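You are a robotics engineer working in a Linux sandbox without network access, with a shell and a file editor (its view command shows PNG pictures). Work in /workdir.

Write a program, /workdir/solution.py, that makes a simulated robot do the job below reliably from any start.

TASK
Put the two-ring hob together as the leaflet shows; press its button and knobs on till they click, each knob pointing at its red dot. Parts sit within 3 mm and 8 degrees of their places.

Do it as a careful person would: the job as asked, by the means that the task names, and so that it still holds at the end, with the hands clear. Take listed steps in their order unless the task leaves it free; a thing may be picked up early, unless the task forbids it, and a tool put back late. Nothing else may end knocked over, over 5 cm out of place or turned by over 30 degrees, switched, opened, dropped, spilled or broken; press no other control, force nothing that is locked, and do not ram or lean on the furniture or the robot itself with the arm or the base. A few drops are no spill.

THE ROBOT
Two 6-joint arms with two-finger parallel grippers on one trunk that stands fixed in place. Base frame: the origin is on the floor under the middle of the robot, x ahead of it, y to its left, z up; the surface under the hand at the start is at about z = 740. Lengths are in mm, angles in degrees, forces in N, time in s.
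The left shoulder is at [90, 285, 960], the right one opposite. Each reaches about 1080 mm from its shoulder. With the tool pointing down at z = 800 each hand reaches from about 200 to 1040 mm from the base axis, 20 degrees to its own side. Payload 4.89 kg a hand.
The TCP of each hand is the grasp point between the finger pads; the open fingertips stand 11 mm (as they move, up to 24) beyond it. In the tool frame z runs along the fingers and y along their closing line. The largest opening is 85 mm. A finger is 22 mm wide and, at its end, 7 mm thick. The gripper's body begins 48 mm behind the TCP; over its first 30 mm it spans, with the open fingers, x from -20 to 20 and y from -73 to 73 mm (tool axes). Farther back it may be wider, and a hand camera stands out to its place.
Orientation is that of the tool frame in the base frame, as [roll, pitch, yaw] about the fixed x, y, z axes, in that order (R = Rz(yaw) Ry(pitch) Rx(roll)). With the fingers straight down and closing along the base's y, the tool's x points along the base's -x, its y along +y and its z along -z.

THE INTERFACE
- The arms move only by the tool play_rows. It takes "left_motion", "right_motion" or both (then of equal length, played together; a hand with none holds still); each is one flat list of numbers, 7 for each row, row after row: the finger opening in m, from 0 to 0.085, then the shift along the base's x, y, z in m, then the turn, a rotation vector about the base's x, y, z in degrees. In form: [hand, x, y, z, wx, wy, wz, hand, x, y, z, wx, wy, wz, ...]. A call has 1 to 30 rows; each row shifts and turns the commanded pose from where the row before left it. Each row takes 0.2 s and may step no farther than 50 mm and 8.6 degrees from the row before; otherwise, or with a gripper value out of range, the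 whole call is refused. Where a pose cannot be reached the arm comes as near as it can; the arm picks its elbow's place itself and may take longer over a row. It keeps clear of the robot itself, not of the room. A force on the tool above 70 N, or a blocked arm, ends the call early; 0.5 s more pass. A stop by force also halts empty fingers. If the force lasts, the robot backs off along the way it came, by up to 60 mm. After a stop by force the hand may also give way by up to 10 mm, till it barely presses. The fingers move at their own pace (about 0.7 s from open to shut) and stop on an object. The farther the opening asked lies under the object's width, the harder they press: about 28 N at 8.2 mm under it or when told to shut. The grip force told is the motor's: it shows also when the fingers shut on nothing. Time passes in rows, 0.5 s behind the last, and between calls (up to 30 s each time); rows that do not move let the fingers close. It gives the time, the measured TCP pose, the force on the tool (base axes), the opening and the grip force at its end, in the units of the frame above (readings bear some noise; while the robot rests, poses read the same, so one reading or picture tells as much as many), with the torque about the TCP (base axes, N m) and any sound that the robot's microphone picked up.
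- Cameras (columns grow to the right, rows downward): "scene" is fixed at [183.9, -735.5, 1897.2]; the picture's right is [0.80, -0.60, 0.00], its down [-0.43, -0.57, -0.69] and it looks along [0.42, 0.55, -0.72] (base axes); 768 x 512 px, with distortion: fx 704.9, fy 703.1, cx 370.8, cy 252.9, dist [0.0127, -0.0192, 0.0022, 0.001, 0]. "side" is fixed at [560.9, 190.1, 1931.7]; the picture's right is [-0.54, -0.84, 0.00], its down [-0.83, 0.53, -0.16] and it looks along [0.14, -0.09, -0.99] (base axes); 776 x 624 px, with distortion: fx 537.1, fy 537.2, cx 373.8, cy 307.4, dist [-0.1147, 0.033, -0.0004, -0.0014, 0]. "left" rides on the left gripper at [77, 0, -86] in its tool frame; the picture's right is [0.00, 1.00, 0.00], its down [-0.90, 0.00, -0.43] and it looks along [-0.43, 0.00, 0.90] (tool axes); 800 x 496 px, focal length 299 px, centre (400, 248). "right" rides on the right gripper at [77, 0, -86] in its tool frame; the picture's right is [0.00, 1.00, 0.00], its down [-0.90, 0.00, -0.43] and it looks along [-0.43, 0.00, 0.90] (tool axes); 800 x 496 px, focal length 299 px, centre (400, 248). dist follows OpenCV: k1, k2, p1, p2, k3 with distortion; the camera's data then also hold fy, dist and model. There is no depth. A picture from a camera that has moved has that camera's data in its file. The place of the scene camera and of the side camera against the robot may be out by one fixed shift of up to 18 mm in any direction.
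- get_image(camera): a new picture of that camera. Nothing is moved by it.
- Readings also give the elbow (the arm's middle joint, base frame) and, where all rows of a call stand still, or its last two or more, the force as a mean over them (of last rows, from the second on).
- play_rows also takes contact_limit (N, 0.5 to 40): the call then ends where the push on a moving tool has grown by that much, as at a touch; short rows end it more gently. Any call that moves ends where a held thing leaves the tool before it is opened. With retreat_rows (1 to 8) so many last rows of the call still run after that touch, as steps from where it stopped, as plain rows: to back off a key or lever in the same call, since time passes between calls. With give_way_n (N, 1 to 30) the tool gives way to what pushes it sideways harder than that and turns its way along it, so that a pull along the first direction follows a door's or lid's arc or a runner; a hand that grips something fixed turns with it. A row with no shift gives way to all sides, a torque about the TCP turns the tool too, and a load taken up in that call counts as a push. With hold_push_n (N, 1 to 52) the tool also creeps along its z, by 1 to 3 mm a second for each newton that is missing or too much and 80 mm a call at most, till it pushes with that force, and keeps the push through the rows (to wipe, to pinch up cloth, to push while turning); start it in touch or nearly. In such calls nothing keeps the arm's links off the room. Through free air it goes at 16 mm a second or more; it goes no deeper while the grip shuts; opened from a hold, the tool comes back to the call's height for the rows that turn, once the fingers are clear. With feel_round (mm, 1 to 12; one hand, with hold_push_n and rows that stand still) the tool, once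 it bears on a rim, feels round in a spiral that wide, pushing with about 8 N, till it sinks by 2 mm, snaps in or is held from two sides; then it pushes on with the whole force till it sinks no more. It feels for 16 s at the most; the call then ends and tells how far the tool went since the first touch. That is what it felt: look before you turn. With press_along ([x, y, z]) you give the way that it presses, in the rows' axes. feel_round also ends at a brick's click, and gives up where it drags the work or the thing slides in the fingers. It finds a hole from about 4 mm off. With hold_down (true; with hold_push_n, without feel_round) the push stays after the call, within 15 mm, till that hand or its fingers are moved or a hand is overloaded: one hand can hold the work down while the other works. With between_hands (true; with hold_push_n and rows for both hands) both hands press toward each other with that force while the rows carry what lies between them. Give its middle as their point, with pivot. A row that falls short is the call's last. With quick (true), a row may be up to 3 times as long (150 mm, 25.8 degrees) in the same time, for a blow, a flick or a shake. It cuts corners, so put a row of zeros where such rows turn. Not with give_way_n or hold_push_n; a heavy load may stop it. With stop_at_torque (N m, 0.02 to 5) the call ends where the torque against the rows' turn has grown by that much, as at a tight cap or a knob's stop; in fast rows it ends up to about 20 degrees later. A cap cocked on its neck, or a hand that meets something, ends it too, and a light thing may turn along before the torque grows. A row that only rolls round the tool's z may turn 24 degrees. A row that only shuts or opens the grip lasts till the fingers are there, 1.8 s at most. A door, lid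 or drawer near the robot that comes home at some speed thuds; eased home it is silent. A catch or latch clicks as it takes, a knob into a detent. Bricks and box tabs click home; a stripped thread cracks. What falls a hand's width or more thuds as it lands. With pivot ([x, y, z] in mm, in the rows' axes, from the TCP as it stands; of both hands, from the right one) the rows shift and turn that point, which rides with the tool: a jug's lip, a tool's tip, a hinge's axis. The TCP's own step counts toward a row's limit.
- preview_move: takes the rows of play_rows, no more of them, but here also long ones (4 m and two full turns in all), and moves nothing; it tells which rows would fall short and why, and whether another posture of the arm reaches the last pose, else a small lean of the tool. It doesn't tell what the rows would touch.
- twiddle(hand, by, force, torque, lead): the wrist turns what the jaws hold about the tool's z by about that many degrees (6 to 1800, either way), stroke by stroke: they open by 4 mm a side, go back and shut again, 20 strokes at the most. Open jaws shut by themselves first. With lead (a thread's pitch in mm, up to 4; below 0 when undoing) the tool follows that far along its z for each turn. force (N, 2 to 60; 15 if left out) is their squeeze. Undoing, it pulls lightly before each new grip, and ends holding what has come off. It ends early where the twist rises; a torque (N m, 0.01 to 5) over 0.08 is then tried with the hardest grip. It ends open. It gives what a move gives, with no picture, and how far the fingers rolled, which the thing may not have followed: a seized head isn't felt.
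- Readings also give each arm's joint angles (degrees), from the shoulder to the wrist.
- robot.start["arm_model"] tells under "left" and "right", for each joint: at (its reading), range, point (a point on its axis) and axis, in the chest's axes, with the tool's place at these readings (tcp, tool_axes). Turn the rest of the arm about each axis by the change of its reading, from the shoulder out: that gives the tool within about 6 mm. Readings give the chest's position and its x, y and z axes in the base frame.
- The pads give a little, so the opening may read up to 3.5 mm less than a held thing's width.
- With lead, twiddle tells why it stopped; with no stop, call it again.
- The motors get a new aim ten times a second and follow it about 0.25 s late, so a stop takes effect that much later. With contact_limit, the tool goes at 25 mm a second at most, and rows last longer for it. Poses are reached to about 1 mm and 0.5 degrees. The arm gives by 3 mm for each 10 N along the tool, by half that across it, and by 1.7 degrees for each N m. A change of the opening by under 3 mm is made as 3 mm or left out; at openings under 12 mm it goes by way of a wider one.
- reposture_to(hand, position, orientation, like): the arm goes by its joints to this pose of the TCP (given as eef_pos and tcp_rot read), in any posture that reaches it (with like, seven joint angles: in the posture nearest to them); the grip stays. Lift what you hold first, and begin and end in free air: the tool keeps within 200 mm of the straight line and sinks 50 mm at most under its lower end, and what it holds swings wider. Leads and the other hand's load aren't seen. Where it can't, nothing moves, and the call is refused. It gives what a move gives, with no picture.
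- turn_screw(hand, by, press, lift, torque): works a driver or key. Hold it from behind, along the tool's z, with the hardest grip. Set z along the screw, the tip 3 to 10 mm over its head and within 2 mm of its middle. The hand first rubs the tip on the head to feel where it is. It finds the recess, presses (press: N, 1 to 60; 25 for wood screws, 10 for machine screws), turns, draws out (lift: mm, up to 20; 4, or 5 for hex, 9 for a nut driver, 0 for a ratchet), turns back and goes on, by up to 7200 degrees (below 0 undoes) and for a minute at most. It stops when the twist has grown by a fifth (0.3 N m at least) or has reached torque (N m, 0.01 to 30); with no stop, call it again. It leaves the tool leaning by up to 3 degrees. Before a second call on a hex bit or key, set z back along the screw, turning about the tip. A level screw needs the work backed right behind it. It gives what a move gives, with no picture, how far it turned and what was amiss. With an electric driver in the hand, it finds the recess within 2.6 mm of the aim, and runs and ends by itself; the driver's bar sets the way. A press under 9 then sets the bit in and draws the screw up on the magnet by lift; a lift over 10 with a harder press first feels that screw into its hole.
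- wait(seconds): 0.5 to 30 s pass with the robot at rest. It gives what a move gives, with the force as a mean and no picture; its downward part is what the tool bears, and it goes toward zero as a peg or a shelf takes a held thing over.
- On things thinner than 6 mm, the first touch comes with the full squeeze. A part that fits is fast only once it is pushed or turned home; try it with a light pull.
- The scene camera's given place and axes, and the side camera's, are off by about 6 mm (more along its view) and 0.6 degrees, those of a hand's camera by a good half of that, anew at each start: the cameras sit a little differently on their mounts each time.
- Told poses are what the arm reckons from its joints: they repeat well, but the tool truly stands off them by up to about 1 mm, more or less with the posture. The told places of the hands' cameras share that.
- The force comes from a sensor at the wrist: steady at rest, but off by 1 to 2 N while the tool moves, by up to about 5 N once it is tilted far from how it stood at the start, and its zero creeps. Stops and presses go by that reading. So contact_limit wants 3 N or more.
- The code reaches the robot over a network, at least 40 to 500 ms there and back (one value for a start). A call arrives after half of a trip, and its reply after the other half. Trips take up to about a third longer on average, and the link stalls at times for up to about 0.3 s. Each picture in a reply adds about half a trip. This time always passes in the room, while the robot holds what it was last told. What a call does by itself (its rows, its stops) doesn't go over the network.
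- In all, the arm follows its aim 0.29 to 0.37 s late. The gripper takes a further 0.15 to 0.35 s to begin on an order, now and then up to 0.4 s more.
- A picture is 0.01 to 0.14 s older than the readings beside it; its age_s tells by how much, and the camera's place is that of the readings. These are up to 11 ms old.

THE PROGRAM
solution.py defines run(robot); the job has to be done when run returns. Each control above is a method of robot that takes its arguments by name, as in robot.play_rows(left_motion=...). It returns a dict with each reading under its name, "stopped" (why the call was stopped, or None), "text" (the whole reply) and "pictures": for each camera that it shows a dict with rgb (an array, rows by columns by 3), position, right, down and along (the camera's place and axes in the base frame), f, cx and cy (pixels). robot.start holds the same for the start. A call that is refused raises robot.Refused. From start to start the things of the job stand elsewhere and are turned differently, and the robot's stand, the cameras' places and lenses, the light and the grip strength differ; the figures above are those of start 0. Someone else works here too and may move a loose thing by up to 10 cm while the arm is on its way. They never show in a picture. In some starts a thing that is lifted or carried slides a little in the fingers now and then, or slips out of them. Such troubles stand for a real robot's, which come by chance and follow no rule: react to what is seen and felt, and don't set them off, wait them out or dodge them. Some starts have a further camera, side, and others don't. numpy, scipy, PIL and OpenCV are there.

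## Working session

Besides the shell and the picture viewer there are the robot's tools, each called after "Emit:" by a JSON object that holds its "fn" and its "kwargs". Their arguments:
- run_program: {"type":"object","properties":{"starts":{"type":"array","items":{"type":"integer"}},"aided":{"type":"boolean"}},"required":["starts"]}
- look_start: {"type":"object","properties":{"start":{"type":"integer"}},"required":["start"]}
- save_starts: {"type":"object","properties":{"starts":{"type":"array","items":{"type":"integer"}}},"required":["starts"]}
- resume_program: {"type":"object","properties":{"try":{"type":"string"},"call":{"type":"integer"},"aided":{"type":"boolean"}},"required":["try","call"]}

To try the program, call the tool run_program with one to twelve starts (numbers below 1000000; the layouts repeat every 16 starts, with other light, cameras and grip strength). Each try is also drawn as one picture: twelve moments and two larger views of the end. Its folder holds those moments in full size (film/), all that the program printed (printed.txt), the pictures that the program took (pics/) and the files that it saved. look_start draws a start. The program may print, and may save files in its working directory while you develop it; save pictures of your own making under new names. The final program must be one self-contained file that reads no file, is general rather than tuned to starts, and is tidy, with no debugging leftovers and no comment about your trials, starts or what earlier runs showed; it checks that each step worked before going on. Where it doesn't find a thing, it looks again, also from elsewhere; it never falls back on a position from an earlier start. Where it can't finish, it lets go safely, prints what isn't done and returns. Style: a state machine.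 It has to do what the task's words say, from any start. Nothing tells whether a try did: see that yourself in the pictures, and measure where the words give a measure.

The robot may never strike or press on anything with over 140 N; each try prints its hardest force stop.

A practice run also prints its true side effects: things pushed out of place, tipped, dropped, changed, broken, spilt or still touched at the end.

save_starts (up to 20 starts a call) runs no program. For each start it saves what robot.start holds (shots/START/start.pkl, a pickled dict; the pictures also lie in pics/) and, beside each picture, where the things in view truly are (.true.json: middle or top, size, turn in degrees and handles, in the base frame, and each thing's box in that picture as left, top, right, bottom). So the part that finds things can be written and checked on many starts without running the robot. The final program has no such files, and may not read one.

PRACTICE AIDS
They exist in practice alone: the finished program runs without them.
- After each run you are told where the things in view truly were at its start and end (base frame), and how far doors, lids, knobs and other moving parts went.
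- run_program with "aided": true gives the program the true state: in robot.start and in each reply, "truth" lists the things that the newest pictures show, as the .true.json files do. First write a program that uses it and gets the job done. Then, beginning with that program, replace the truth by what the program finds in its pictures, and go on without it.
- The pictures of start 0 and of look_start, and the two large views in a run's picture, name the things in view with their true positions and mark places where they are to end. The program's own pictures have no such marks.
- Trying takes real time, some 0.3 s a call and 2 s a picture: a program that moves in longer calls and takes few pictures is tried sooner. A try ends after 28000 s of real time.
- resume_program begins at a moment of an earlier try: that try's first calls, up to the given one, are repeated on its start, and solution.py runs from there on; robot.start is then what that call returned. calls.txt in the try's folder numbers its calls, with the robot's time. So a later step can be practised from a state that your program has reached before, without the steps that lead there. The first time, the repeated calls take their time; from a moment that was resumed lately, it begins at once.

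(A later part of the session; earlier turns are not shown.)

Emit:
{"fn": "run_program", "kwargs": {"starts": [62,63,64,65,66,67,68,69,70,71,72,73]}}

```text
start 62: the program ran to its end; ended at 697 s after 407 calls; force stops 0; side effects: none; picture: runs/027_start62/film.png
truly, at the start (base frame, mm): drip dish middle [667.0, 491.0, 747.0], turned -67.0 degrees; large burner middle [915.0, -302.0, 753.0], turned 25.0 degrees; large flame ring middle [665.0, 261.0, 747.0], turned -101.0 degrees; large burner cap middle [581.0, -197.0, 747.0], turned -89.0 degrees; pan support middle [932.0, 367.0, 775.0], turned -179.0 degrees; knob collar middle [636.0, 336.0, 744.0], turned -102.0 degrees; drip dish middle [615.0, -370.0, 747.0], turned -14.0 degrees; small burner middle [549.0, 269.0, 753.0], turned 79.0 degrees; small flame ring middle [766.0, -243.0, 747.0], turned 125.0 degrees; small burner cap middle [786.0, 300.0, 747.0], turned -131.0 degrees; pan support middle [780.0, -384.0, 775.0], turned -94.0 degrees; knob collar middle [594.0, -67.0, 744.0], turned 103.0 degrees; gas knob middle [557.0, 173.0, 754.0], turned 156.0 degrees; gas knob middle [584.0, 7.0, 754.0], turned 127.0 degrees; igniter button middle [609.0, 73.0, 748.0], turned -56.0 degrees; two-ring hob middle [771.0, 5.0, 786.0], turned -90.0 degrees
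truly, at the end (base frame, mm): drip dish middle [789.0, 101.0, 817.0], turned -97.0 degrees; large burner middle [789.0, 102.0, 827.0], turned 55.0 degrees; large flame ring middle [789.0, 102.0, 843.0], turned -111.0 degrees; large burner cap middle [789.0, 101.0, 852.0], turned -69.0 degrees; pan support middle [789.0, 101.0, 837.0], turned -180.0 degrees; knob collar middle [684.0, 76.0, 814.0], turned -122.0 degrees; drip dish middle [789.0, -91.0, 817.0], turned 6.0 degrees; small burner middle [788.0, -90.0, 827.0], turned 49.0 degrees; small flame ring middle [788.0, -91.0, 843.0], turned 135.0 degrees; small burner cap middle [788.0, -91.0, 852.0], turned -161.0 degrees; pan support middle [788.0, -90.0, 837.0], turned -89.0 degrees; knob collar middle [684.0, -67.0, 814.0], turned 103.0 degrees; gas knob middle [684.0, 77.0, 833.0], turned -90.0 degrees; gas knob middle [684.0, -67.0, 833.0], turned -94.0 degrees; igniter button middle [684.0, 5.0, 819.0], turned -52.0 degrees; spray face middle [730.0, 730.0, 833.0], turned -90.0 degrees
The hob is put together.

start 63: the program ran to its end; ended at 684 s after 423 calls; force stops 0; side effects: none; picture: runs/027_start63/film.png
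truly, at the start (base frame, mm): drip dish middle [637.0, 447.0, 747.0], turned -13.0 degrees; large burner middle [892.0, -306.0, 753.0], turned 53.0 degrees; large flame ring middle [658.0, 285.0, 747.0], turned 117.0 degrees; large burner cap middle [629.0, -276.0, 747.0], turned -29.0 degrees; pan support middle [851.0, 352.0, 775.0], turned -92.0 degrees; knob collar middle [645.0, -72.0, 744.0], turned -64.0 degrees; drip dish middle [732.0, -390.0, 747.0], turned 1.0 degrees; small burner middle [797.0, 198.0, 753.0], turned -101.0 degrees; small flame ring middle [756.0, -284.0, 747.0], turned 109.0 degrees; small burner cap middle [619.0, 184.0, 747.0], turned -178.0 degrees; pan support middle [932.0, -441.0, 775.0], turned -3.0 degrees; knob collar middle [757.0, -502.0, 744.0], turned 138.0 degrees; gas knob middle [621.0, 98.0, 754.0], turned 62.0 degrees; gas knob middle [609.0, -139.0, 754.0], turned 7.0 degrees; igniter button middle [587.0, -20.0, 748.0], turned 31.0 degrees; scrap tin middle [870.0, 515.0, 752.0], turned -90.0 degrees
truly, at the end (base frame, mm): drip dish middle [838.0, 51.0, 817.0], turned -43.0 degrees; large burner middle [838.0, 51.0, 827.0], turned 73.0 degrees; large flame ring middle [838.0, 51.0, 843.0], turned 107.0 degrees; large burner cap middle [838.0, 51.0, 852.0], turned -9.0 degrees; pan support middle [838.0, 51.0, 837.0], turned -90.0 degrees; knob collar middle [734.0, 27.0, 814.0], turned -54.0 degrees; drip dish middle [837.0, -141.0, 817.0], turned 21.0 degrees; small burner middle [839.0, -141.0, 827.0], turned -121.0 degrees; small flame ring middle [838.0, -141.0, 843.0], turned 118.0 degrees; small burner cap middle [838.0, -140.0, 852.0], turned 152.0 degrees; pan support middle [839.0, -140.0, 837.0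], turned 0.0 degrees; knob collar middle [734.0, -116.0, 814.0], turned 169.0 degrees; gas knob middle [734.0, 27.0, 833.0], turned -88.0 degrees; gas knob middle [734.0, -117.0, 833.0], turned -90.0 degrees; igniter button middle [734.0, -45.0, 819.0], turned 41.0 degrees; spray face middle [780.0, 680.0, 833.0], turned -90.0 degrees
The hob is put together.

start 64: the program ran to its end; ended at 758 s after 452 calls; force stops 0; side effects: none; picture: runs/027_start64/film.png
truly, at the start (base frame, mm): drip dish middle [786.0, 507.0, 747.0], turned -73.0 degrees; large burner middle [921.0, -142.0, 753.0], turned -91.0 degrees; large flame ring middle [794.0, 344.0, 747.0], turned -176.0 degrees; large burner cap middle [1025.0, -178.0, 747.0], turned -155.0 degrees; pan support middle [971.0, 488.0, 775.0], turned -108.0 degrees; knob collar middle [714.0, 169.0, 744.0], turned -64.0 degrees; drip dish middle [712.0, -249.0, 747.0], turned -98.0 degrees; small burner middle [867.0, 355.0, 753.0], turned -75.0 degrees; small flame ring middle [846.0, -160.0, 747.0], turned -70.0 degrees; small burner cap middle [658.0, 411.0, 747.0], turned -4.0 degrees; pan support middle [934.0, -369.0, 760.0], turned 89.0 degrees; knob collar middle [653.0, -113.0, 744.0], turned -92.0 degrees; gas knob middle [625.0, 210.0, 754.0], turned -30.0 degrees; gas knob middle [685.0, 95.0, 754.0], turned 83.0 degrees; igniter button middle [709.0, -22.0, 748.0], turned 89.0 degrees
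truly, at the end (base frame, mm): drip dish middle [888.0, 200.0, 817.0], turned -92.0 degrees; large burner middle [888.0, 201.0, 827.0], turned -81.0 degrees; large flame ring middle [888.0, 201.0, 843.0], turned 172.0 degrees; large burner cap middle [888.0, 200.0, 852.0], turned -125.0 degrees; pan support middle [888.0, 201.0, 837.0], turned -90.0 degrees; knob collar middle [784.0, 177.0, 814.0], turned -63.0 degrees; drip dish middle [888.0, 9.0, 817.0], turned -88.0 degrees; small burner middle [889.0, 9.0, 827.0], turned -96.0 degrees; small flame ring middle [888.0, 9.0, 843.0], turned -60.0 degrees; small burner cap middle [888.0, 8.0, 852.0], turned -23.0 degrees; pan support middle [888.0, 9.0, 837.0], turned 91.0 degrees; knob collar middle [785.0, 33.0, 814.0], turned -82.0 degrees; gas knob middle [784.0, 177.0, 833.0], turned -90.0 degrees; gas knob middle [784.0, 33.0, 833.0], turned -88.0 degrees; igniter button middle [784.0, 105.0, 819.0], turned 98.0 degrees
The hob is put together.

start 65: the program ran to its end; ended at 840 s after 435 calls; force stops 0; side effects: none; picture: runs/027_start65/film.png
truly, at the start (base frame, mm): drip dish middle [778.0, 448.0, 747.0], turned -116.0 degrees; large burner middle [1069.0, -295.0, 753.0], turned 81.0 degrees; large flame ring middle [871.0, 248.0, 747.0], turned -89.0 degrees; large burner cap middle [734.0, -292.0, 747.0], turned -79.0 degrees; pan support middle [973.0, 390.0, 775.0], turned 38.0 degrees; knob collar middle [753.0, 299.0, 744.0], turned -73.0 degrees; drip dish middle [750.0, -415.0, 747.0], turned 110.0 degrees; small burner middle [947.0, 250.0, 753.0], turned -99.0 degrees; small flame ring middle [900.0, -252.0, 747.0], turned 47.0 degrees; small burner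 cap middle [753.0, 189.0, 747.0], turned 42.0 degrees; pan support middle [931.0, -373.0, 775.0], turned -93.0 degrees; knob collar middle [751.0, -139.0, 744.0], turned 12.0 degrees; gas knob middle [713.0, 57.0, 754.0], turned 130.0 degrees; gas knob middle [698.0, -59.0, 754.0], turned 115.0 degrees; igniter button middle [774.0, 64.0, 748.0], turned -75.0 degrees
truly, at the end (base frame, mm): drip dish middle [938.0, 101.0, 817.0], turned -136.0 degrees; large burner middle [938.0, 101.0, 827.0], turned 96.0 degrees; large flame ring middle [938.0, 101.0, 843.0], turned -79.0 degrees; large burner cap middle [937.0, 101.0, 852.0], turned -49.0 degrees; pan support middle [938.0, 101.0, 837.0], turned 1.0 degrees; knob collar middle [833.0, 77.0, 814.0], turned -93.0 degrees; drip dish middle [938.0, -90.0, 817.0], turned 130.0 degrees; small burner middle [938.0, -91.0, 827.0], turned -77.0 degrees; small flame ring middle [938.0, -90.0, 843.0], turned 56.0 degrees; small burner cap middle [937.0, -91.0, 852.0], turned 22.0 degrees; pan support middle [938.0, -91.0, 837.0], turned -90.0 degrees; knob collar middle [835.0, -67.0, 814.0], turned 16.0 degrees; gas knob middle [834.0, 77.0, 833.0], turned -90.0 degrees; gas knob middle [834.0, -67.0, 833.0], turned -92.0 degrees; igniter button middle [834.0, 5.0, 819.0], turned -74.0 degrees
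The hob is put together.

start 66: the program ran to its end; ended at 729 s after 458 calls; force stops 0; side effects: none; picture: runs/027_start66/film.png
truly, at the start (base frame, mm): drip dish middle [715.0, 261.0, 747.0], turned 79.0 degrees; large burner middle [943.0, -290.0, 753.0], turned -147.0 degrees; large flame ring middle [885.0, 222.0, 747.0], turned 147.0 degrees; large burner cap middle [782.0, -320.0, 747.0], turned -159.0 degrees; pan support middle [964.0, 356.0, 775.0], turned -92.0 degrees; knob collar middle [706.0, 66.0, 744.0], turned -33.0 degrees; drip dish middle [721.0, -483.0, 747.0], turned -145.0 degrees; small burner middle [1008.0, 235.0, 753.0], turned 106.0 degrees; small flame ring middle [707.0, -160.0, 747.0], turned -172.0 degrees; small burner cap middle [728.0, 389.0, 747.0], turned -162.0 degrees; pan support middle [889.0, -448.0, 775.0], turned -92.0 degrees; knob collar middle [667.0, -326.0, 744.0], turned 53.0 degrees; gas knob middle [630.0, -20.0, 754.0], turned -29.0 degrees; gas knob middle [701.0, -226.0, 754.0], turned -4.0 degrees; igniter button middle [713.0, -96.0, 748.0], turned 60.0 degrees; two-ring hob middle [871.0, -45.0, 786.0], turned -90.0 degrees
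truly, at the end (base frame, mm): drip dish middle [888.0, 51.0, 817.0], turned 69.0 degrees; large burner middle [888.0, 51.0, 827.0], turned -127.0 degrees; large flame ring middle [887.0, 51.0, 843.0], turned 136.0 degrees; large burner cap middle [887.0, 51.0, 852.0], turned -138.0 degrees; pan support middle [888.0, 51.0, 837.0], turned -90.0 degrees; knob collar middle [785.0, 27.0, 814.0], turned -33.0 degrees; drip dish middle [888.0, -141.0, 817.0], turned -125.0 degrees; small burner middle [888.0, -141.0, 827.0], turned 86.0 degrees; small flame ring middle [888.0, -140.0, 843.0], turned -173.0 degrees; small burner cap middle [888.0, -141.0, 852.0], turned 157.0 degrees; pan support middle [888.0, -141.0, 837.0], turned -90.0 degrees; knob collar middle [785.0, -117.0, 814.0], turned 67.0 degrees; gas knob middle [784.0, 27.0, 833.0], turned -91.0 degrees; gas knob middle [784.0, -117.0, 833.0], turned -91.0 degrees; igniter button middle [784.0, -45.0, 819.0], turned 70.0 degrees; spray face middle [830.0, 680.0, 833.0], turned -90.0 degrees
The hob is put together.

start 67: the program ran to its end; ended at 742 s after 450 calls; force stops 0; side effects: none; picture: runs/027_start67/film.png
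truly, at the start (base frame, mm): drip dish middle [737.0, 498.0, 747.0], turned 122.0 degrees; large burner middle [956.0, -274.0, 753.0], turned 77.0 degrees; large flame ring middle [759.0, 301.0, 747.0], turned -123.0 degrees; large burner cap middle [704.0, -253.0, 747.0], turned 114.0 degrees; pan support middle [1023.0, 347.0, 775.0], turned -28.0 degrees; knob collar middle [694.0, -112.0, 744.0], turned 59.0 degrees; drip dish middle [751.0, -406.0, 747.0], turned -86.0 degrees; small burner middle [864.0, 256.0, 753.0], turned 34.0 degrees; small flame ring middle [812.0, -274.0, 747.0], turned 143.0 degrees; small burner cap middle [673.0, 189.0, 747.0], turned -147.0 degrees; pan support middle [1006.0, -423.0, 775.0], turned -111.0 degrees; knob collar middle [640.0, -417.0, 744.0], turned 115.0 degrees; gas knob middle [697.0, 5.0, 754.0], turned -72.0 degrees; gas knob middle [624.0, -98.0, 754.0], turned 158.0 degrees; igniter button middle [639.0, 17.0, 748.0], turned 57.0 degrees
truly, at the end (base frame, mm): drip dish middle [889.0, 101.0, 817.0], turned 92.0 degrees; large burner middle [888.0, 101.0, 827.0], turned 96.0 degrees; large flame ring middle [889.0, 101.0, 843.0], turned -132.0 degrees; large burner cap middle [888.0, 101.0, 852.0], turned 145.0 degrees; pan support middle [888.0, 102.0, 837.0], turned 0.0 degrees; knob collar middle [784.0, 76.0, 814.0], turned 66.0 degrees; drip dish middle [888.0, -91.0, 817.0], turned -67.0 degrees; small burner middle [888.0, -91.0, 827.0], turned 13.0 degrees; small flame ring middle [888.0, -91.0, 843.0], turned 152.0 degrees; small burner cap middle [888.0, -90.0, 852.0], turned -167.0 degrees; pan support middle [888.0, -90.0, 837.0], turned -90.0 degrees; knob collar middle [785.0, -67.0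, 814.0], turned 151.0 degrees; gas knob middle [784.0, 77.0, 833.0], turned -92.0 degrees; gas knob middle [784.0, -67.0, 833.0], turned -91.0 degrees; igniter button middle [784.0, 5.0, 819.0], turned 61.0 degrees
right drip dish: the part is no longer where it was
The hob is put together.

start 68: the program ran to its end; ended at 908 s after 556 calls; force stops 0; side effects: none; picture: runs/027_start68/film.png
truly, at the start (base frame, mm): drip dish middle [669.0, 304.0, 747.0], turned 110.0 degrees; large burner middle [850.0, -292.0, 753.0], turned -152.0 degrees; large flame ring middle [912.0, 207.0, 747.0], turned -70.0 degrees; large burner cap middle [693.0, -346.0, 747.0], turned -103.0 degrees; pan support middle [848.0, 346.0, 775.0], turned -95.0 degrees; knob collar middle [695.0, 115.0, 744.0], turned -54.0 degrees; drip dish middle [684.0, -460.0, 747.0], turned -84.0 degrees; small burner middle [1079.0, 333.0, 753.0], turned -146.0 degrees; small flame ring middle [838.0, -474.0, 747.0], turned 101.0 degrees; small burner cap middle [644.0, 19.0, 747.0], turned -95.0 degrees; pan support middle [1049.0, -373.0, 775.0], turned -105.0 degrees; knob collar middle [665.0, -254.0, 744.0], turned 75.0 degrees; gas knob middle [712.0, 14.0, 754.0], turned 39.0 degrees; gas knob middle [678.0, -160.0, 754.0], turned -40.0 degrees; igniter button middle [666.0, -80.0, 748.0], turned 112.0 degrees
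truly, at the end (base frame, mm): drip dish middle [888.0, 51.0, 817.0], turned 100.0 degrees; large burner middle [888.0, 52.0, 827.0], turned -136.0 degrees; large flame ring middle [888.0, 51.0, 843.0], turned -80.0 degrees; large burner cap middle [888.0, 51.0, 852.0], turned -73.0 degrees; pan support middle [888.0, 51.0, 837.0], turned -90.0 degrees; knob collar middle [784.0, 27.0, 814.0], turned -53.0 degrees; drip dish middle [888.0, -141.0, 817.0], turned -64.0 degrees; small burner middle [888.0, -141.0, 827.0], turned -176.0 degrees; small flame ring middle [888.0, -141.0, 843.0], turned 121.0 degrees; small burner cap middle [888.0, -140.0, 852.0], turned -116.0 degrees; pan support middle [889.0, -141.0, 837.0], turned -90.0 degrees; knob collar middle [784.0, -117.0, 814.0], turned 85.0 degrees; gas knob middle [784.0, 27.0, 833.0], turned -89.0 degrees; gas knob middle [784.0, -117.0, 833.0], turned -89.0 degrees; igniter button middle [784.0, -45.0, 819.0], turned 135.0 degrees; spray face middle [830.0, 680.0, 833.0], turned -90.0 degrees
left pan support: the left arm stopped in row 5 (left hand): the held thing left the tool; the commanded pose is now the measured one
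left pan support: the left arm stopped in row 4 (left hand): the held thing left the tool; the commanded pose is now the measured one
right knob: the right arm stopped in row 6 (right hand): the held thing left the tool; the commanded pose is now the measured one
The hob is put together.

start 69: the program ran to its end; ended at 670 s after 413 calls; force stops 0; side effects: none; picture: runs/027_start69/film.png
truly, at the start (base frame, mm): drip dish middle [617.0, 270.0, 747.0], turned -104.0 degrees; large burner middle [841.0, -284.0, 753.0], turned -80.0 degrees; large flame ring middle [912.0, 318.0, 747.0], turned 43.0 degrees; large burner cap middle [573.0, -324.0, 747.0], turned -91.0 degrees; pan support middle [783.0, 319.0, 775.0], turned 92.0 degrees; knob collar middle [645.0, 413.0, 744.0], turned -160.0 degrees; drip dish middle [597.0, -443.0, 747.0], turned -86.0 degrees; small burner middle [862.0, 191.0, 753.0], turned 142.0 degrees; small flame ring middle [739.0, -285.0, 747.0], turned -84.0 degrees; small burner cap middle [543.0, -66.0, 747.0], turned -39.0 degrees; pan support middle [781.0, -424.0, 775.0], turned 84.0 degrees; knob collar middle [598.0, -256.0, 744.0], turned 6.0 degrees; gas knob middle [611.0, -30.0, 754.0], turned -88.0 degrees; gas knob middle [600.0, -136.0, 754.0], turned 62.0 degrees; igniter button middle [569.0, 87.0, 748.0], turned 71.0 degrees; two-ring hob middle [771.0, -45.0, 786.0], turned -90.0 degrees
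truly, at the end (base frame, mm): drip dish middle [787.0, 51.0, 817.0], turned -114.0 degrees; large burner middle [788.0, 52.0, 827.0], turned -55.0 degrees; large flame ring middle [788.0, 51.0, 843.0], turned 19.0 degrees; large burner cap middle [788.0, 51.0, 852.0], turned -61.0 degrees; pan support middle [789.0, 51.0, 837.0], turned 90.0 degrees; knob collar middle [685.0, 27.0, 814.0], turned 173.0 degrees; drip dish middle [788.0, -141.0, 817.0], turned -65.0 degrees; small burner middle [788.0, -141.0, 827.0], turned 123.0 degrees; small flame ring middle [789.0, -141.0, 843.0], turned -73.0 degrees; small burner cap middle [788.0, -140.0, 852.0], turned -60.0 degrees; pan support middle [789.0, -141.0, 837.0], turned 90.0 degrees; knob collar middle [685.0, -117.0, 814.0], turned 16.0 degrees; gas knob middle [684.0, 27.0, 833.0], turned -90.0 degrees; gas knob middle [684.0, -117.0, 833.0], turned -90.0 degrees; igniter button middle [684.0, -45.0, 819.0], turned 70.0 degrees; spray face middle [730.0, 680.0, 833.0], turned -90.0 degrees
The hob is put together.

start 70: the program ran to its end; ended at 745 s after 444 calls; force stops 0; side effects: none; picture: runs/027_start70/film.png
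truly, at the start (base frame, mm): drip dish middle [604.0, 486.0, 747.0], turned -157.0 degrees; large burner middle [874.0, -266.0, 753.0], turned 31.0 degrees; large flame ring middle [659.0, 355.0, 747.0], turned -110.0 degrees; large burner cap middle [544.0, -234.0, 747.0], turned -58.0 degrees; pan support middle [805.0, 452.0, 775.0], turned -87.0 degrees; knob collar middle [478.0, 142.0, 744.0], turned 0.0 degrees; drip dish middle [592.0, -353.0, 747.0], turned -177.0 degrees; small burner middle [855.0, 315.0, 753.0], turned 100.0 degrees; small flame ring middle [763.0, -216.0, 747.0], turned -9.0 degrees; small burner cap middle [555.0, 225.0, 747.0], turned 25.0 degrees; pan support middle [748.0, -337.0, 775.0], turned -91.0 degrees; knob collar middle [550.0, -135.0, 744.0], turned -19.0 degrees; gas knob middle [565.0, 113.0, 754.0], turned 176.0 degrees; gas knob middle [523.0, -46.0, 754.0], turned 149.0 degrees; igniter button middle [516.0, 38.0, 748.0], turned 30.0 degrees; two-ring hob middle [721.0, 55.0, 786.0], turned -90.0 degrees
truly, at the end (base frame, mm): drip dish middle [738.0, 152.0, 817.0], turned 174.0 degrees; large burner middle [738.0, 151.0, 827.0], turned 60.0 degrees; large flame ring middle [737.0, 151.0, 843.0], turned -128.0 degrees; large burner cap middle [738.0, 151.0, 852.0], turned -28.0 degrees; pan support middle [738.0, 151.0, 837.0], turned -90.0 degrees; knob collar middle [634.0, 127.0, 814.0], turned 1.0 degrees; drip dish middle [738.0, -41.0, 817.0], turned -157.0 degrees; small burner middle [738.0, -41.0, 827.0], turned 70.0 degrees; small flame ring middle [738.0, -41.0, 843.0], turned 2.0 degrees; small burner cap middle [738.0, -41.0, 852.0], turned 5.0 degrees; pan support middle [738.0, -40.0, 837.0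], turned -90.0 degrees; knob collar middle [634.0, -16.0, 814.0], turned -20.0 degrees; gas knob middle [634.0, 127.0, 833.0], turned -90.0 degrees; gas knob middle [634.0, -17.0, 833.0], turned -90.0 degrees; igniter button middle [634.0, 55.0, 819.0], turned 40.0 degrees; spray face middle [680.0, 780.0, 833.0], turned -90.0 degrees
The hob is put together.

start 71: the program ran to its end; ended at 883 s after 441 calls; force stops 0; side effects: none; picture: runs/027_start71/film.png
truly, at the start (base frame, mm): drip dish middle [603.0, 424.0, 747.0], turned -84.0 degrees; large burner middle [772.0, -315.0, 753.0], turned -86.0 degrees; large flame ring middle [579.0, 169.0, 747.0], turned -45.0 degrees; large burner cap middle [675.0, -312.0, 747.0], turned -81.0 degrees; pan support middle [886.0, 291.0, 775.0], turned 13.0 degrees; knob collar middle [704.0, 185.0, 744.0], turned -160.0 degrees; drip dish middle [627.0, -448.0, 747.0], turned -126.0 degrees; small burner middle [672.0, 305.0, 753.0], turned -87.0 degrees; small flame ring middle [589.0, -190.0, 747.0], turned -61.0 degrees; small burner cap middle [714.0, 403.0, 747.0], turned 26.0 degrees; pan support middle [832.0, -442.0, 775.0], turned -176.0 degrees; knob collar middle [868.0, -327.0, 744.0], turned 66.0 degrees; gas knob middle [614.0, 19.0, 754.0], turned -97.0 degrees; gas knob middle [550.0, -121.0, 754.0], turned 88.0 degrees; igniter button middle [606.0, -72.0, 748.0], turned -154.0 degrees; two-ring hob middle [771.0, -45.0, 786.0], turned -90.0 degrees
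truly, at the end (base frame, mm): drip dish middle [788.0, 51.0, 817.0], turned -114.0 degrees; large burner middle [788.0, 51.0, 827.0], turned -71.0 degrees; large flame ring middle [789.0, 51.0, 843.0], turned -45.0 degrees; large burner cap middle [790.0, 52.0, 852.0], turned -23.0 degrees; pan support middle [788.0, 51.0, 837.0], turned -1.0 degrees; knob collar middle [684.0, 26.0, 814.0], turned 150.0 degrees; drip dish middle [789.0, -140.0, 817.0], turned -106.0 degrees; small burner middle [789.0, -141.0, 827.0], turned -118.0 degrees; small flame ring middle [788.0, -140.0, 843.0], turned -61.0 degrees; small burner cap middle [788.0, -141.0, 852.0], turned -4.0 degrees; pan support middle [788.0, -141.0, 837.0], turned 180.0 degrees; knob collar middle [685.0, -117.0, 814.0], turned 97.0 degrees; gas knob middle [684.0, 27.0, 833.0], turned -91.0 degrees; gas knob middle [684.0, -117.0, 833.0], turned -90.0 degrees; igniter button middle [684.0, -45.0, 819.0], turned -140.0 degrees; spray face middle [730.0, 680.0, 833.0], turned -90.0 degrees
large cap: the right arm stopped in row 7 (right hand): the held thing left the tool; the commanded pose is now the measured one
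The hob is put together.

start 72: the program ran to its end; ended at 751 s after 453 calls; force stops 0; side effects: none; picture: runs/027_start72/film.png
truly, at the start (base frame, mm): drip dish middle [637.0, 327.0, 747.0], turned 31.0 degrees; large burner middle [916.0, -348.0, 753.0], turned -62.0 degrees; large flame ring middle [578.0, 149.0, 747.0], turned 69.0 degrees; large burner cap middle [674.0, -339.0, 747.0], turned 13.0 degrees; pan support middle [998.0, 304.0, 775.0], turned -97.0 degrees; knob collar middle [721.0, 159.0, 744.0], turned -117.0 degrees; drip dish middle [750.0, -476.0, 747.0], turned -78.0 degrees; small burner middle [917.0, 173.0, 753.0], turned 99.0 degrees; small flame ring middle [596.0, -223.0, 747.0], turned 10.0 degrees; small burner cap middle [830.0, 195.0, 747.0], turned 53.0 degrees; pan support middle [941.0, -499.0, 775.0], turned -113.0 degrees; knob collar middle [615.0, -440.0, 744.0], turned 100.0 degrees; gas knob middle [610.0, 51.0, 754.0], turned 128.0 degrees; gas knob middle [637.0, -141.0, 754.0], turned 64.0 degrees; igniter button middle [664.0, 46.0, 748.0], turned 174.0 degrees
truly, at the end (base frame, mm): drip dish middle [838.0, 1.0, 817.0], turned 12.0 degrees; large burner middle [838.0, 2.0, 827.0], turned -43.0 degrees; large flame ring middle [838.0, 2.0, 843.0], turned 69.0 degrees; large burner cap middle [839.0, 2.0, 852.0], turned 33.0 degrees; pan support middle [838.0, 1.0, 837.0], turned -90.0 degrees; knob collar middle [734.0, -23.0, 814.0], turned -138.0 degrees; drip dish middle [838.0, -191.0, 817.0], turned -56.0 degrees; small burner middle [839.0, -191.0, 827.0], turned 79.0 degrees; small flame ring middle [839.0, -191.0, 843.0], turned 10.0 degrees; small burner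 cap middle [838.0, -190.0, 852.0], turned 33.0 degrees; pan support middle [839.0, -190.0, 837.0], turned -90.0 degrees; knob collar middle [734.0, -167.0, 814.0], turned 120.0 degrees; gas knob middle [734.0, -23.0, 833.0], turned -91.0 degrees; gas knob middle [734.0, -167.0, 833.0], turned -89.0 degrees; igniter button middle [734.0, -95.0, 819.0], turned 161.0 degrees; spray face middle [780.0, 630.0, 833.0], turned -90.0 degrees
right drip dish: the part is no longer where it was
right pan support: the right arm stopped in row 4 (right hand): the held thing left the tool; the commanded pose is now the measured one
The hob is put together.

start 73: the program ran to its end; ended at 923 s after 503 calls; force stops 0; side effects: none; picture: runs/027_start73/film.png
truly, at the start (base frame, mm): drip dish middle [693.0, 393.0, 747.0], turned -170.0 degrees; large burner middle [886.0, -301.0, 753.0], turned -178.0 degrees; large flame ring middle [795.0, 227.0, 747.0], turned 21.0 degrees; large burner cap middle [733.0, -288.0, 747.0], turned 158.0 degrees; pan support middle [953.0, 348.0, 775.0], turned -82.0 degrees; knob collar middle [583.0, 98.0, 744.0], turned 170.0 degrees; drip dish middle [638.0, -440.0, 747.0], turned -152.0 degrees; small burner middle [618.0, 236.0, 753.0], turned 156.0 degrees; small flame ring middle [650.0, -117.0, 747.0], turned -105.0 degrees; small burner cap middle [694.0, 251.0, 747.0], turned -4.0 degrees; pan support middle [859.0, -446.0, 775.0], turned -118.0 degrees; knob collar middle [626.0, -236.0, 744.0], turned -9.0 degrees; gas knob middle [613.0, -32.0, 754.0], turned 4.0 degrees; gas knob middle [578.0, -167.0, 754.0], turned -146.0 degrees; igniter button middle [670.0, -179.0, 748.0], turned 146.0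 degrees; two-ring hob middle [821.0, -45.0, 786.0], turned -90.0 degrees
truly, at the end (base frame, mm): drip dish middle [839.0, 51.0, 817.0], turned 175.0 degrees; large burner middle [838.0, 51.0, 827.0], turned -160.0 degrees; large flame ring middle [839.0, 51.0, 843.0], turned 12.0 degrees; large burner cap middle [839.0, 52.0, 852.0], turned 153.0 degrees; pan support middle [839.0, 51.0, 837.0], turned -90.0 degrees; knob collar middle [733.0, 27.0, 814.0], turned 174.0 degrees; drip dish middle [838.0, -141.0, 817.0], turned -135.0 degrees; small burner middle [838.0, -141.0, 827.0], turned 125.0 degrees; small flame ring middle [838.0, -140.0, 843.0], turned -115.0 degrees; small burner cap middle [839.0, -140.0, 852.0], turned -35.0 degrees; pan support middle [839.0, -140.0, 837.0], turned -90.0 degrees; knob collar middle [735.0, -117.0, 814.0], turned 6.0 degrees; gas knob middle [734.0, 27.0, 833.0], turned -89.0 degrees; gas knob middle [734.0, -117.0, 833.0], turned -90.0 degrees; igniter button middle [734.0, -45.0, 819.0], turned 157.0 degrees; spray face middle [780.0, 680.0, 833.0], turned -90.0 degrees
left drip dish: the left arm stopped in row 5 (left hand): the held thing left the tool; the commanded pose is now the measured one
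right drip dish: the part is no longer where it was
large cap: the right arm stopped in row 1 (right hand): the held thing left the tool; the commanded pose is now the measured one
right pan support: the right arm stopped in row 5 (right hand): the held thing left the tool; the commanded pose is now the measured one
The hob is put together.
```

View /workdir/runs/027_start68/film.png

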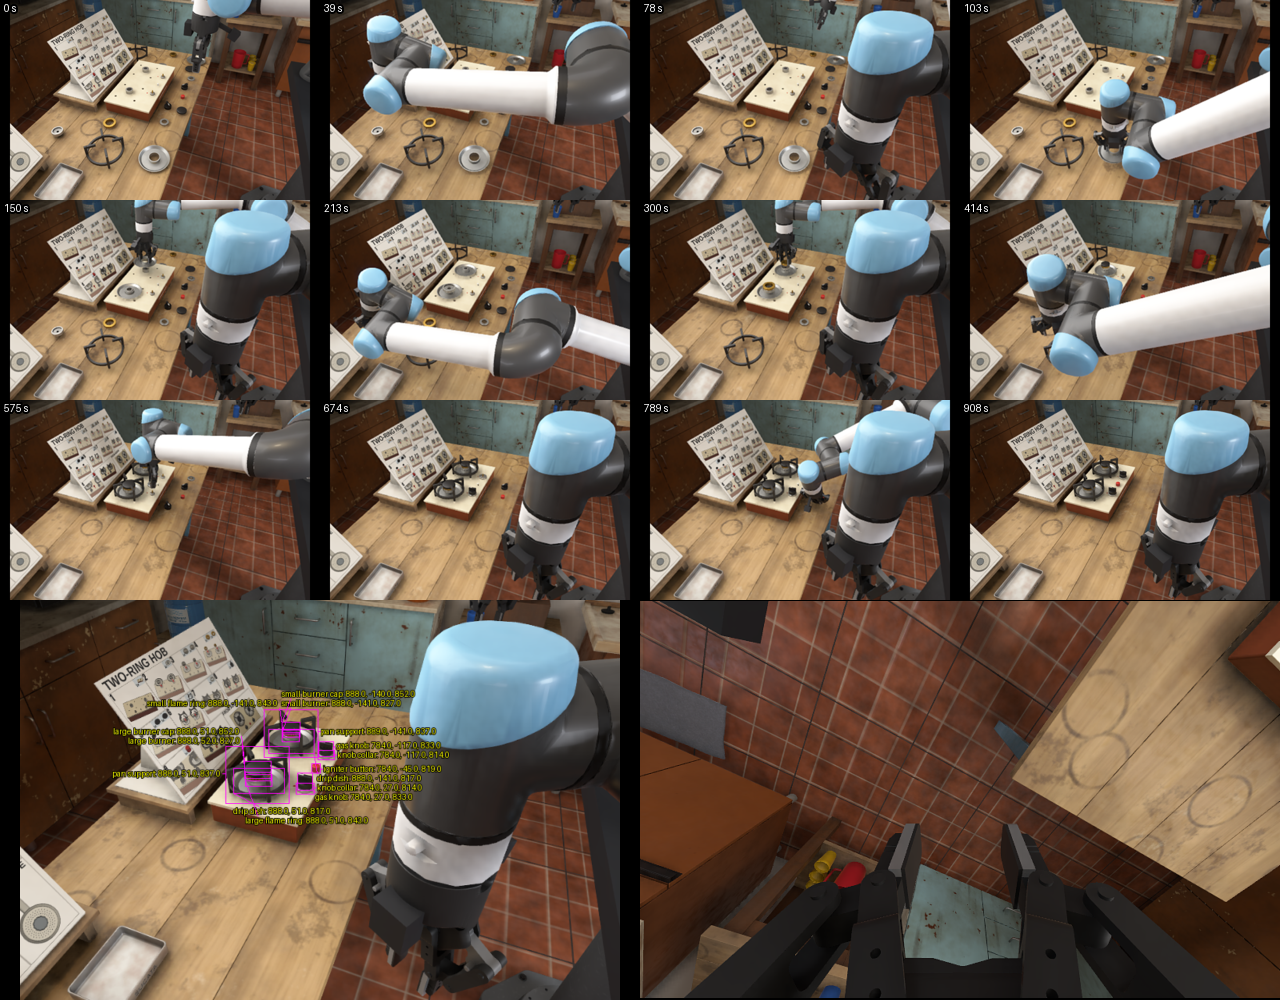

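View /workdir/v/leaf.png

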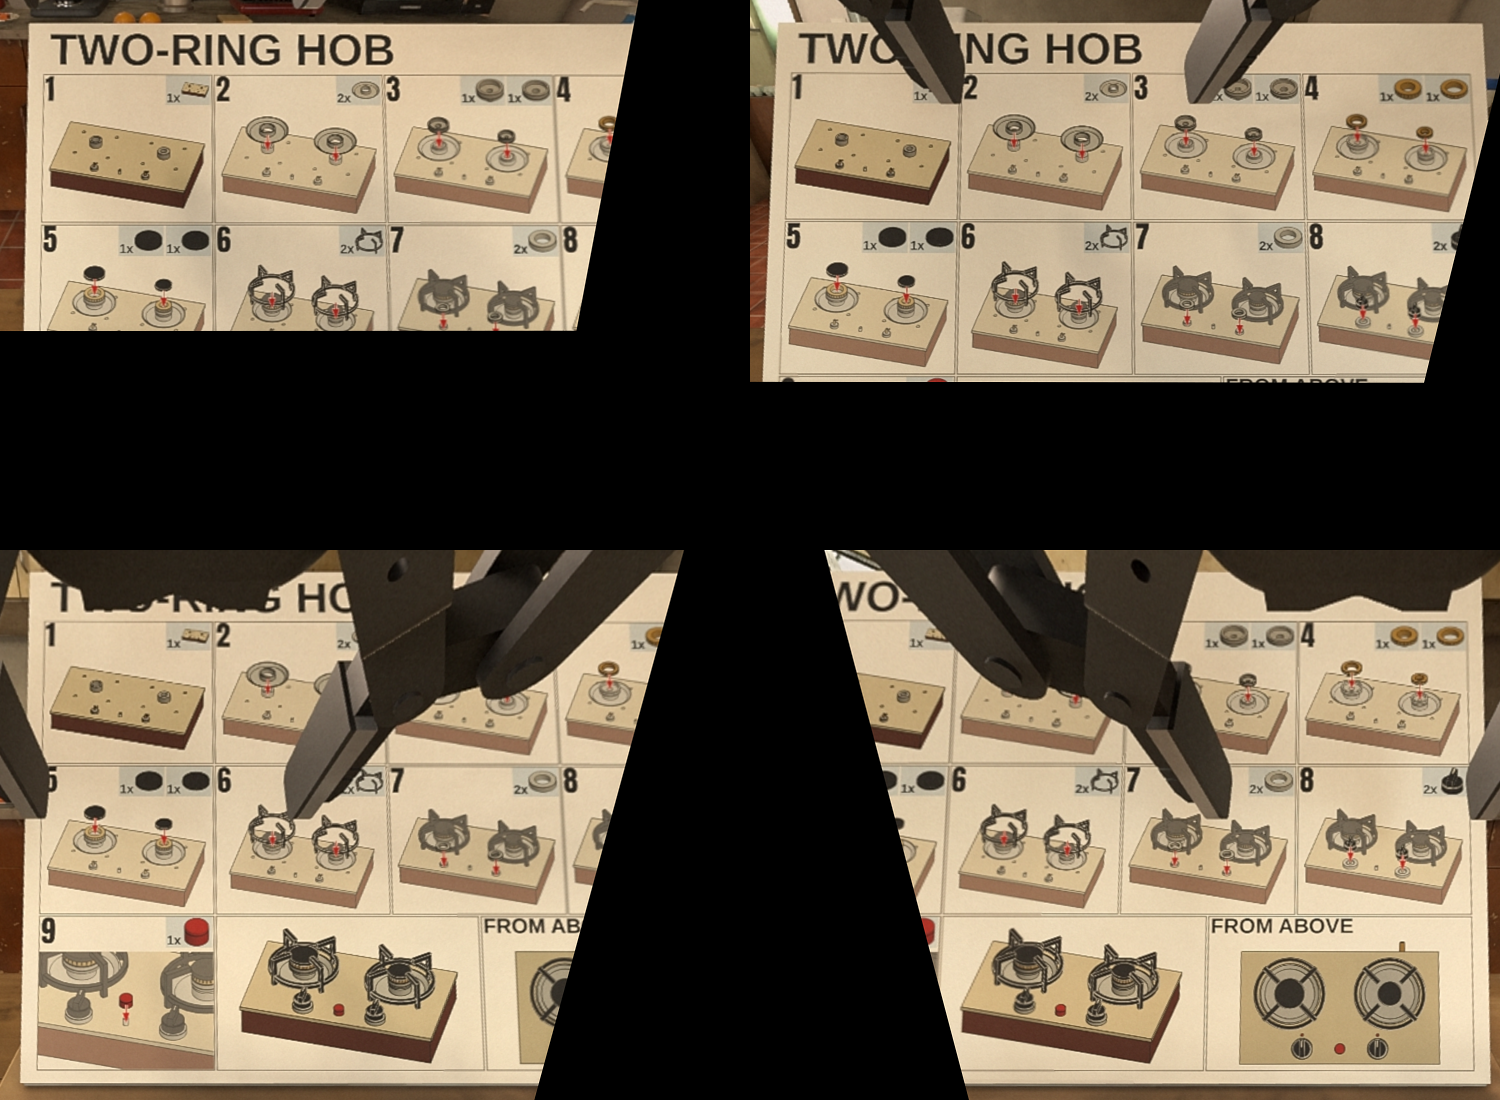

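```bash
cd /workdir; ls runs/027_start68 runs/027_start68/film; cat runs/027_start68/printed.txt; head -5 runs/027_start68/calls.txt; ls runs/027_start68/pics | tail -4
```

```text
runs/027_start68:
calls.txt
film
film.png
pics
printed.txt
solution.py

runs/027_start68/film:
00_0s.png
01_39s.png
02_78s.png
03_103s.png
04_150s.png
05_213s.png
06_300s.png
07_414s.png
08_575s.png
09_674s.png
10_789s.png
11_908s.png
left pan support: the left arm stopped in row 5 (left hand): the held thing left the tool; the commanded pose is now the measured one
left pan support: the left arm stopped in row 4 (left hand): the held thing left the tool; the commanded pose is now the measured one
right knob: the right arm stopped in row 6 (right hand): the held thing left the tool; the commanded pose is now the measured one
The hob is put together.
1 2.6 s play_rows
2 4.1 s play_rows
3 4.2 s get_image
4 5.6 s play_rows
5 7.6 s play_rows
601_left.json
601_left.png
606_left.json
606_left.png
```

```bash
cd /workdir && cmp solution.py dev/final_1.py && echo same && wc -l solution.py && python3 -c "import ast;ast.parse(open('solution.py').read());print('parses')" && grep -nE "open\(|pickle|truth|DEV|imwrite|\.save\(" solution.py; ls runs | tail -14; for d in runs/027_start*; do echo "== $d"; tail -n 2 $d/printed.txt; done
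```

```text
same
1838 solution.py
parses
026_start60
026_start61
027_start62
027_start63
027_start64
027_start65
027_start66
027_start67
027_start68
027_start69
027_start70
027_start71
027_start72
027_start73
== runs/027_start62
The hob is put together.
== runs/027_start63
The hob is put together.
== runs/027_start64
The hob is put together.
== runs/027_start65
The hob is put together.
== runs/027_start66
The hob is put together.
== runs/027_start67
right drip dish: the part is no longer where it was
The hob is put together.
== runs/027_start68
right knob: the right arm stopped in row 6 (right hand): the held thing left the tool; the commanded pose is now the measured one
The hob is put together.
== runs/027_start69
The hob is put together.
== runs/027_start70
The hob is put together.
== runs/027_start71
large cap: the right arm stopped in row 7 (right hand): the held thing left the tool; the commanded pose is now the measured one
The hob is put together.
== runs/027_start72
right pan support: the right arm stopped in row 4 (right hand): the held thing left the tool; the commanded pose is now the measured one
The hob is put together.
== runs/027_start73
right pan support: the right arm stopped in row 5 (right hand): the held thing left the tool; the commanded pose is now the measured one
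The hob is put together.
```

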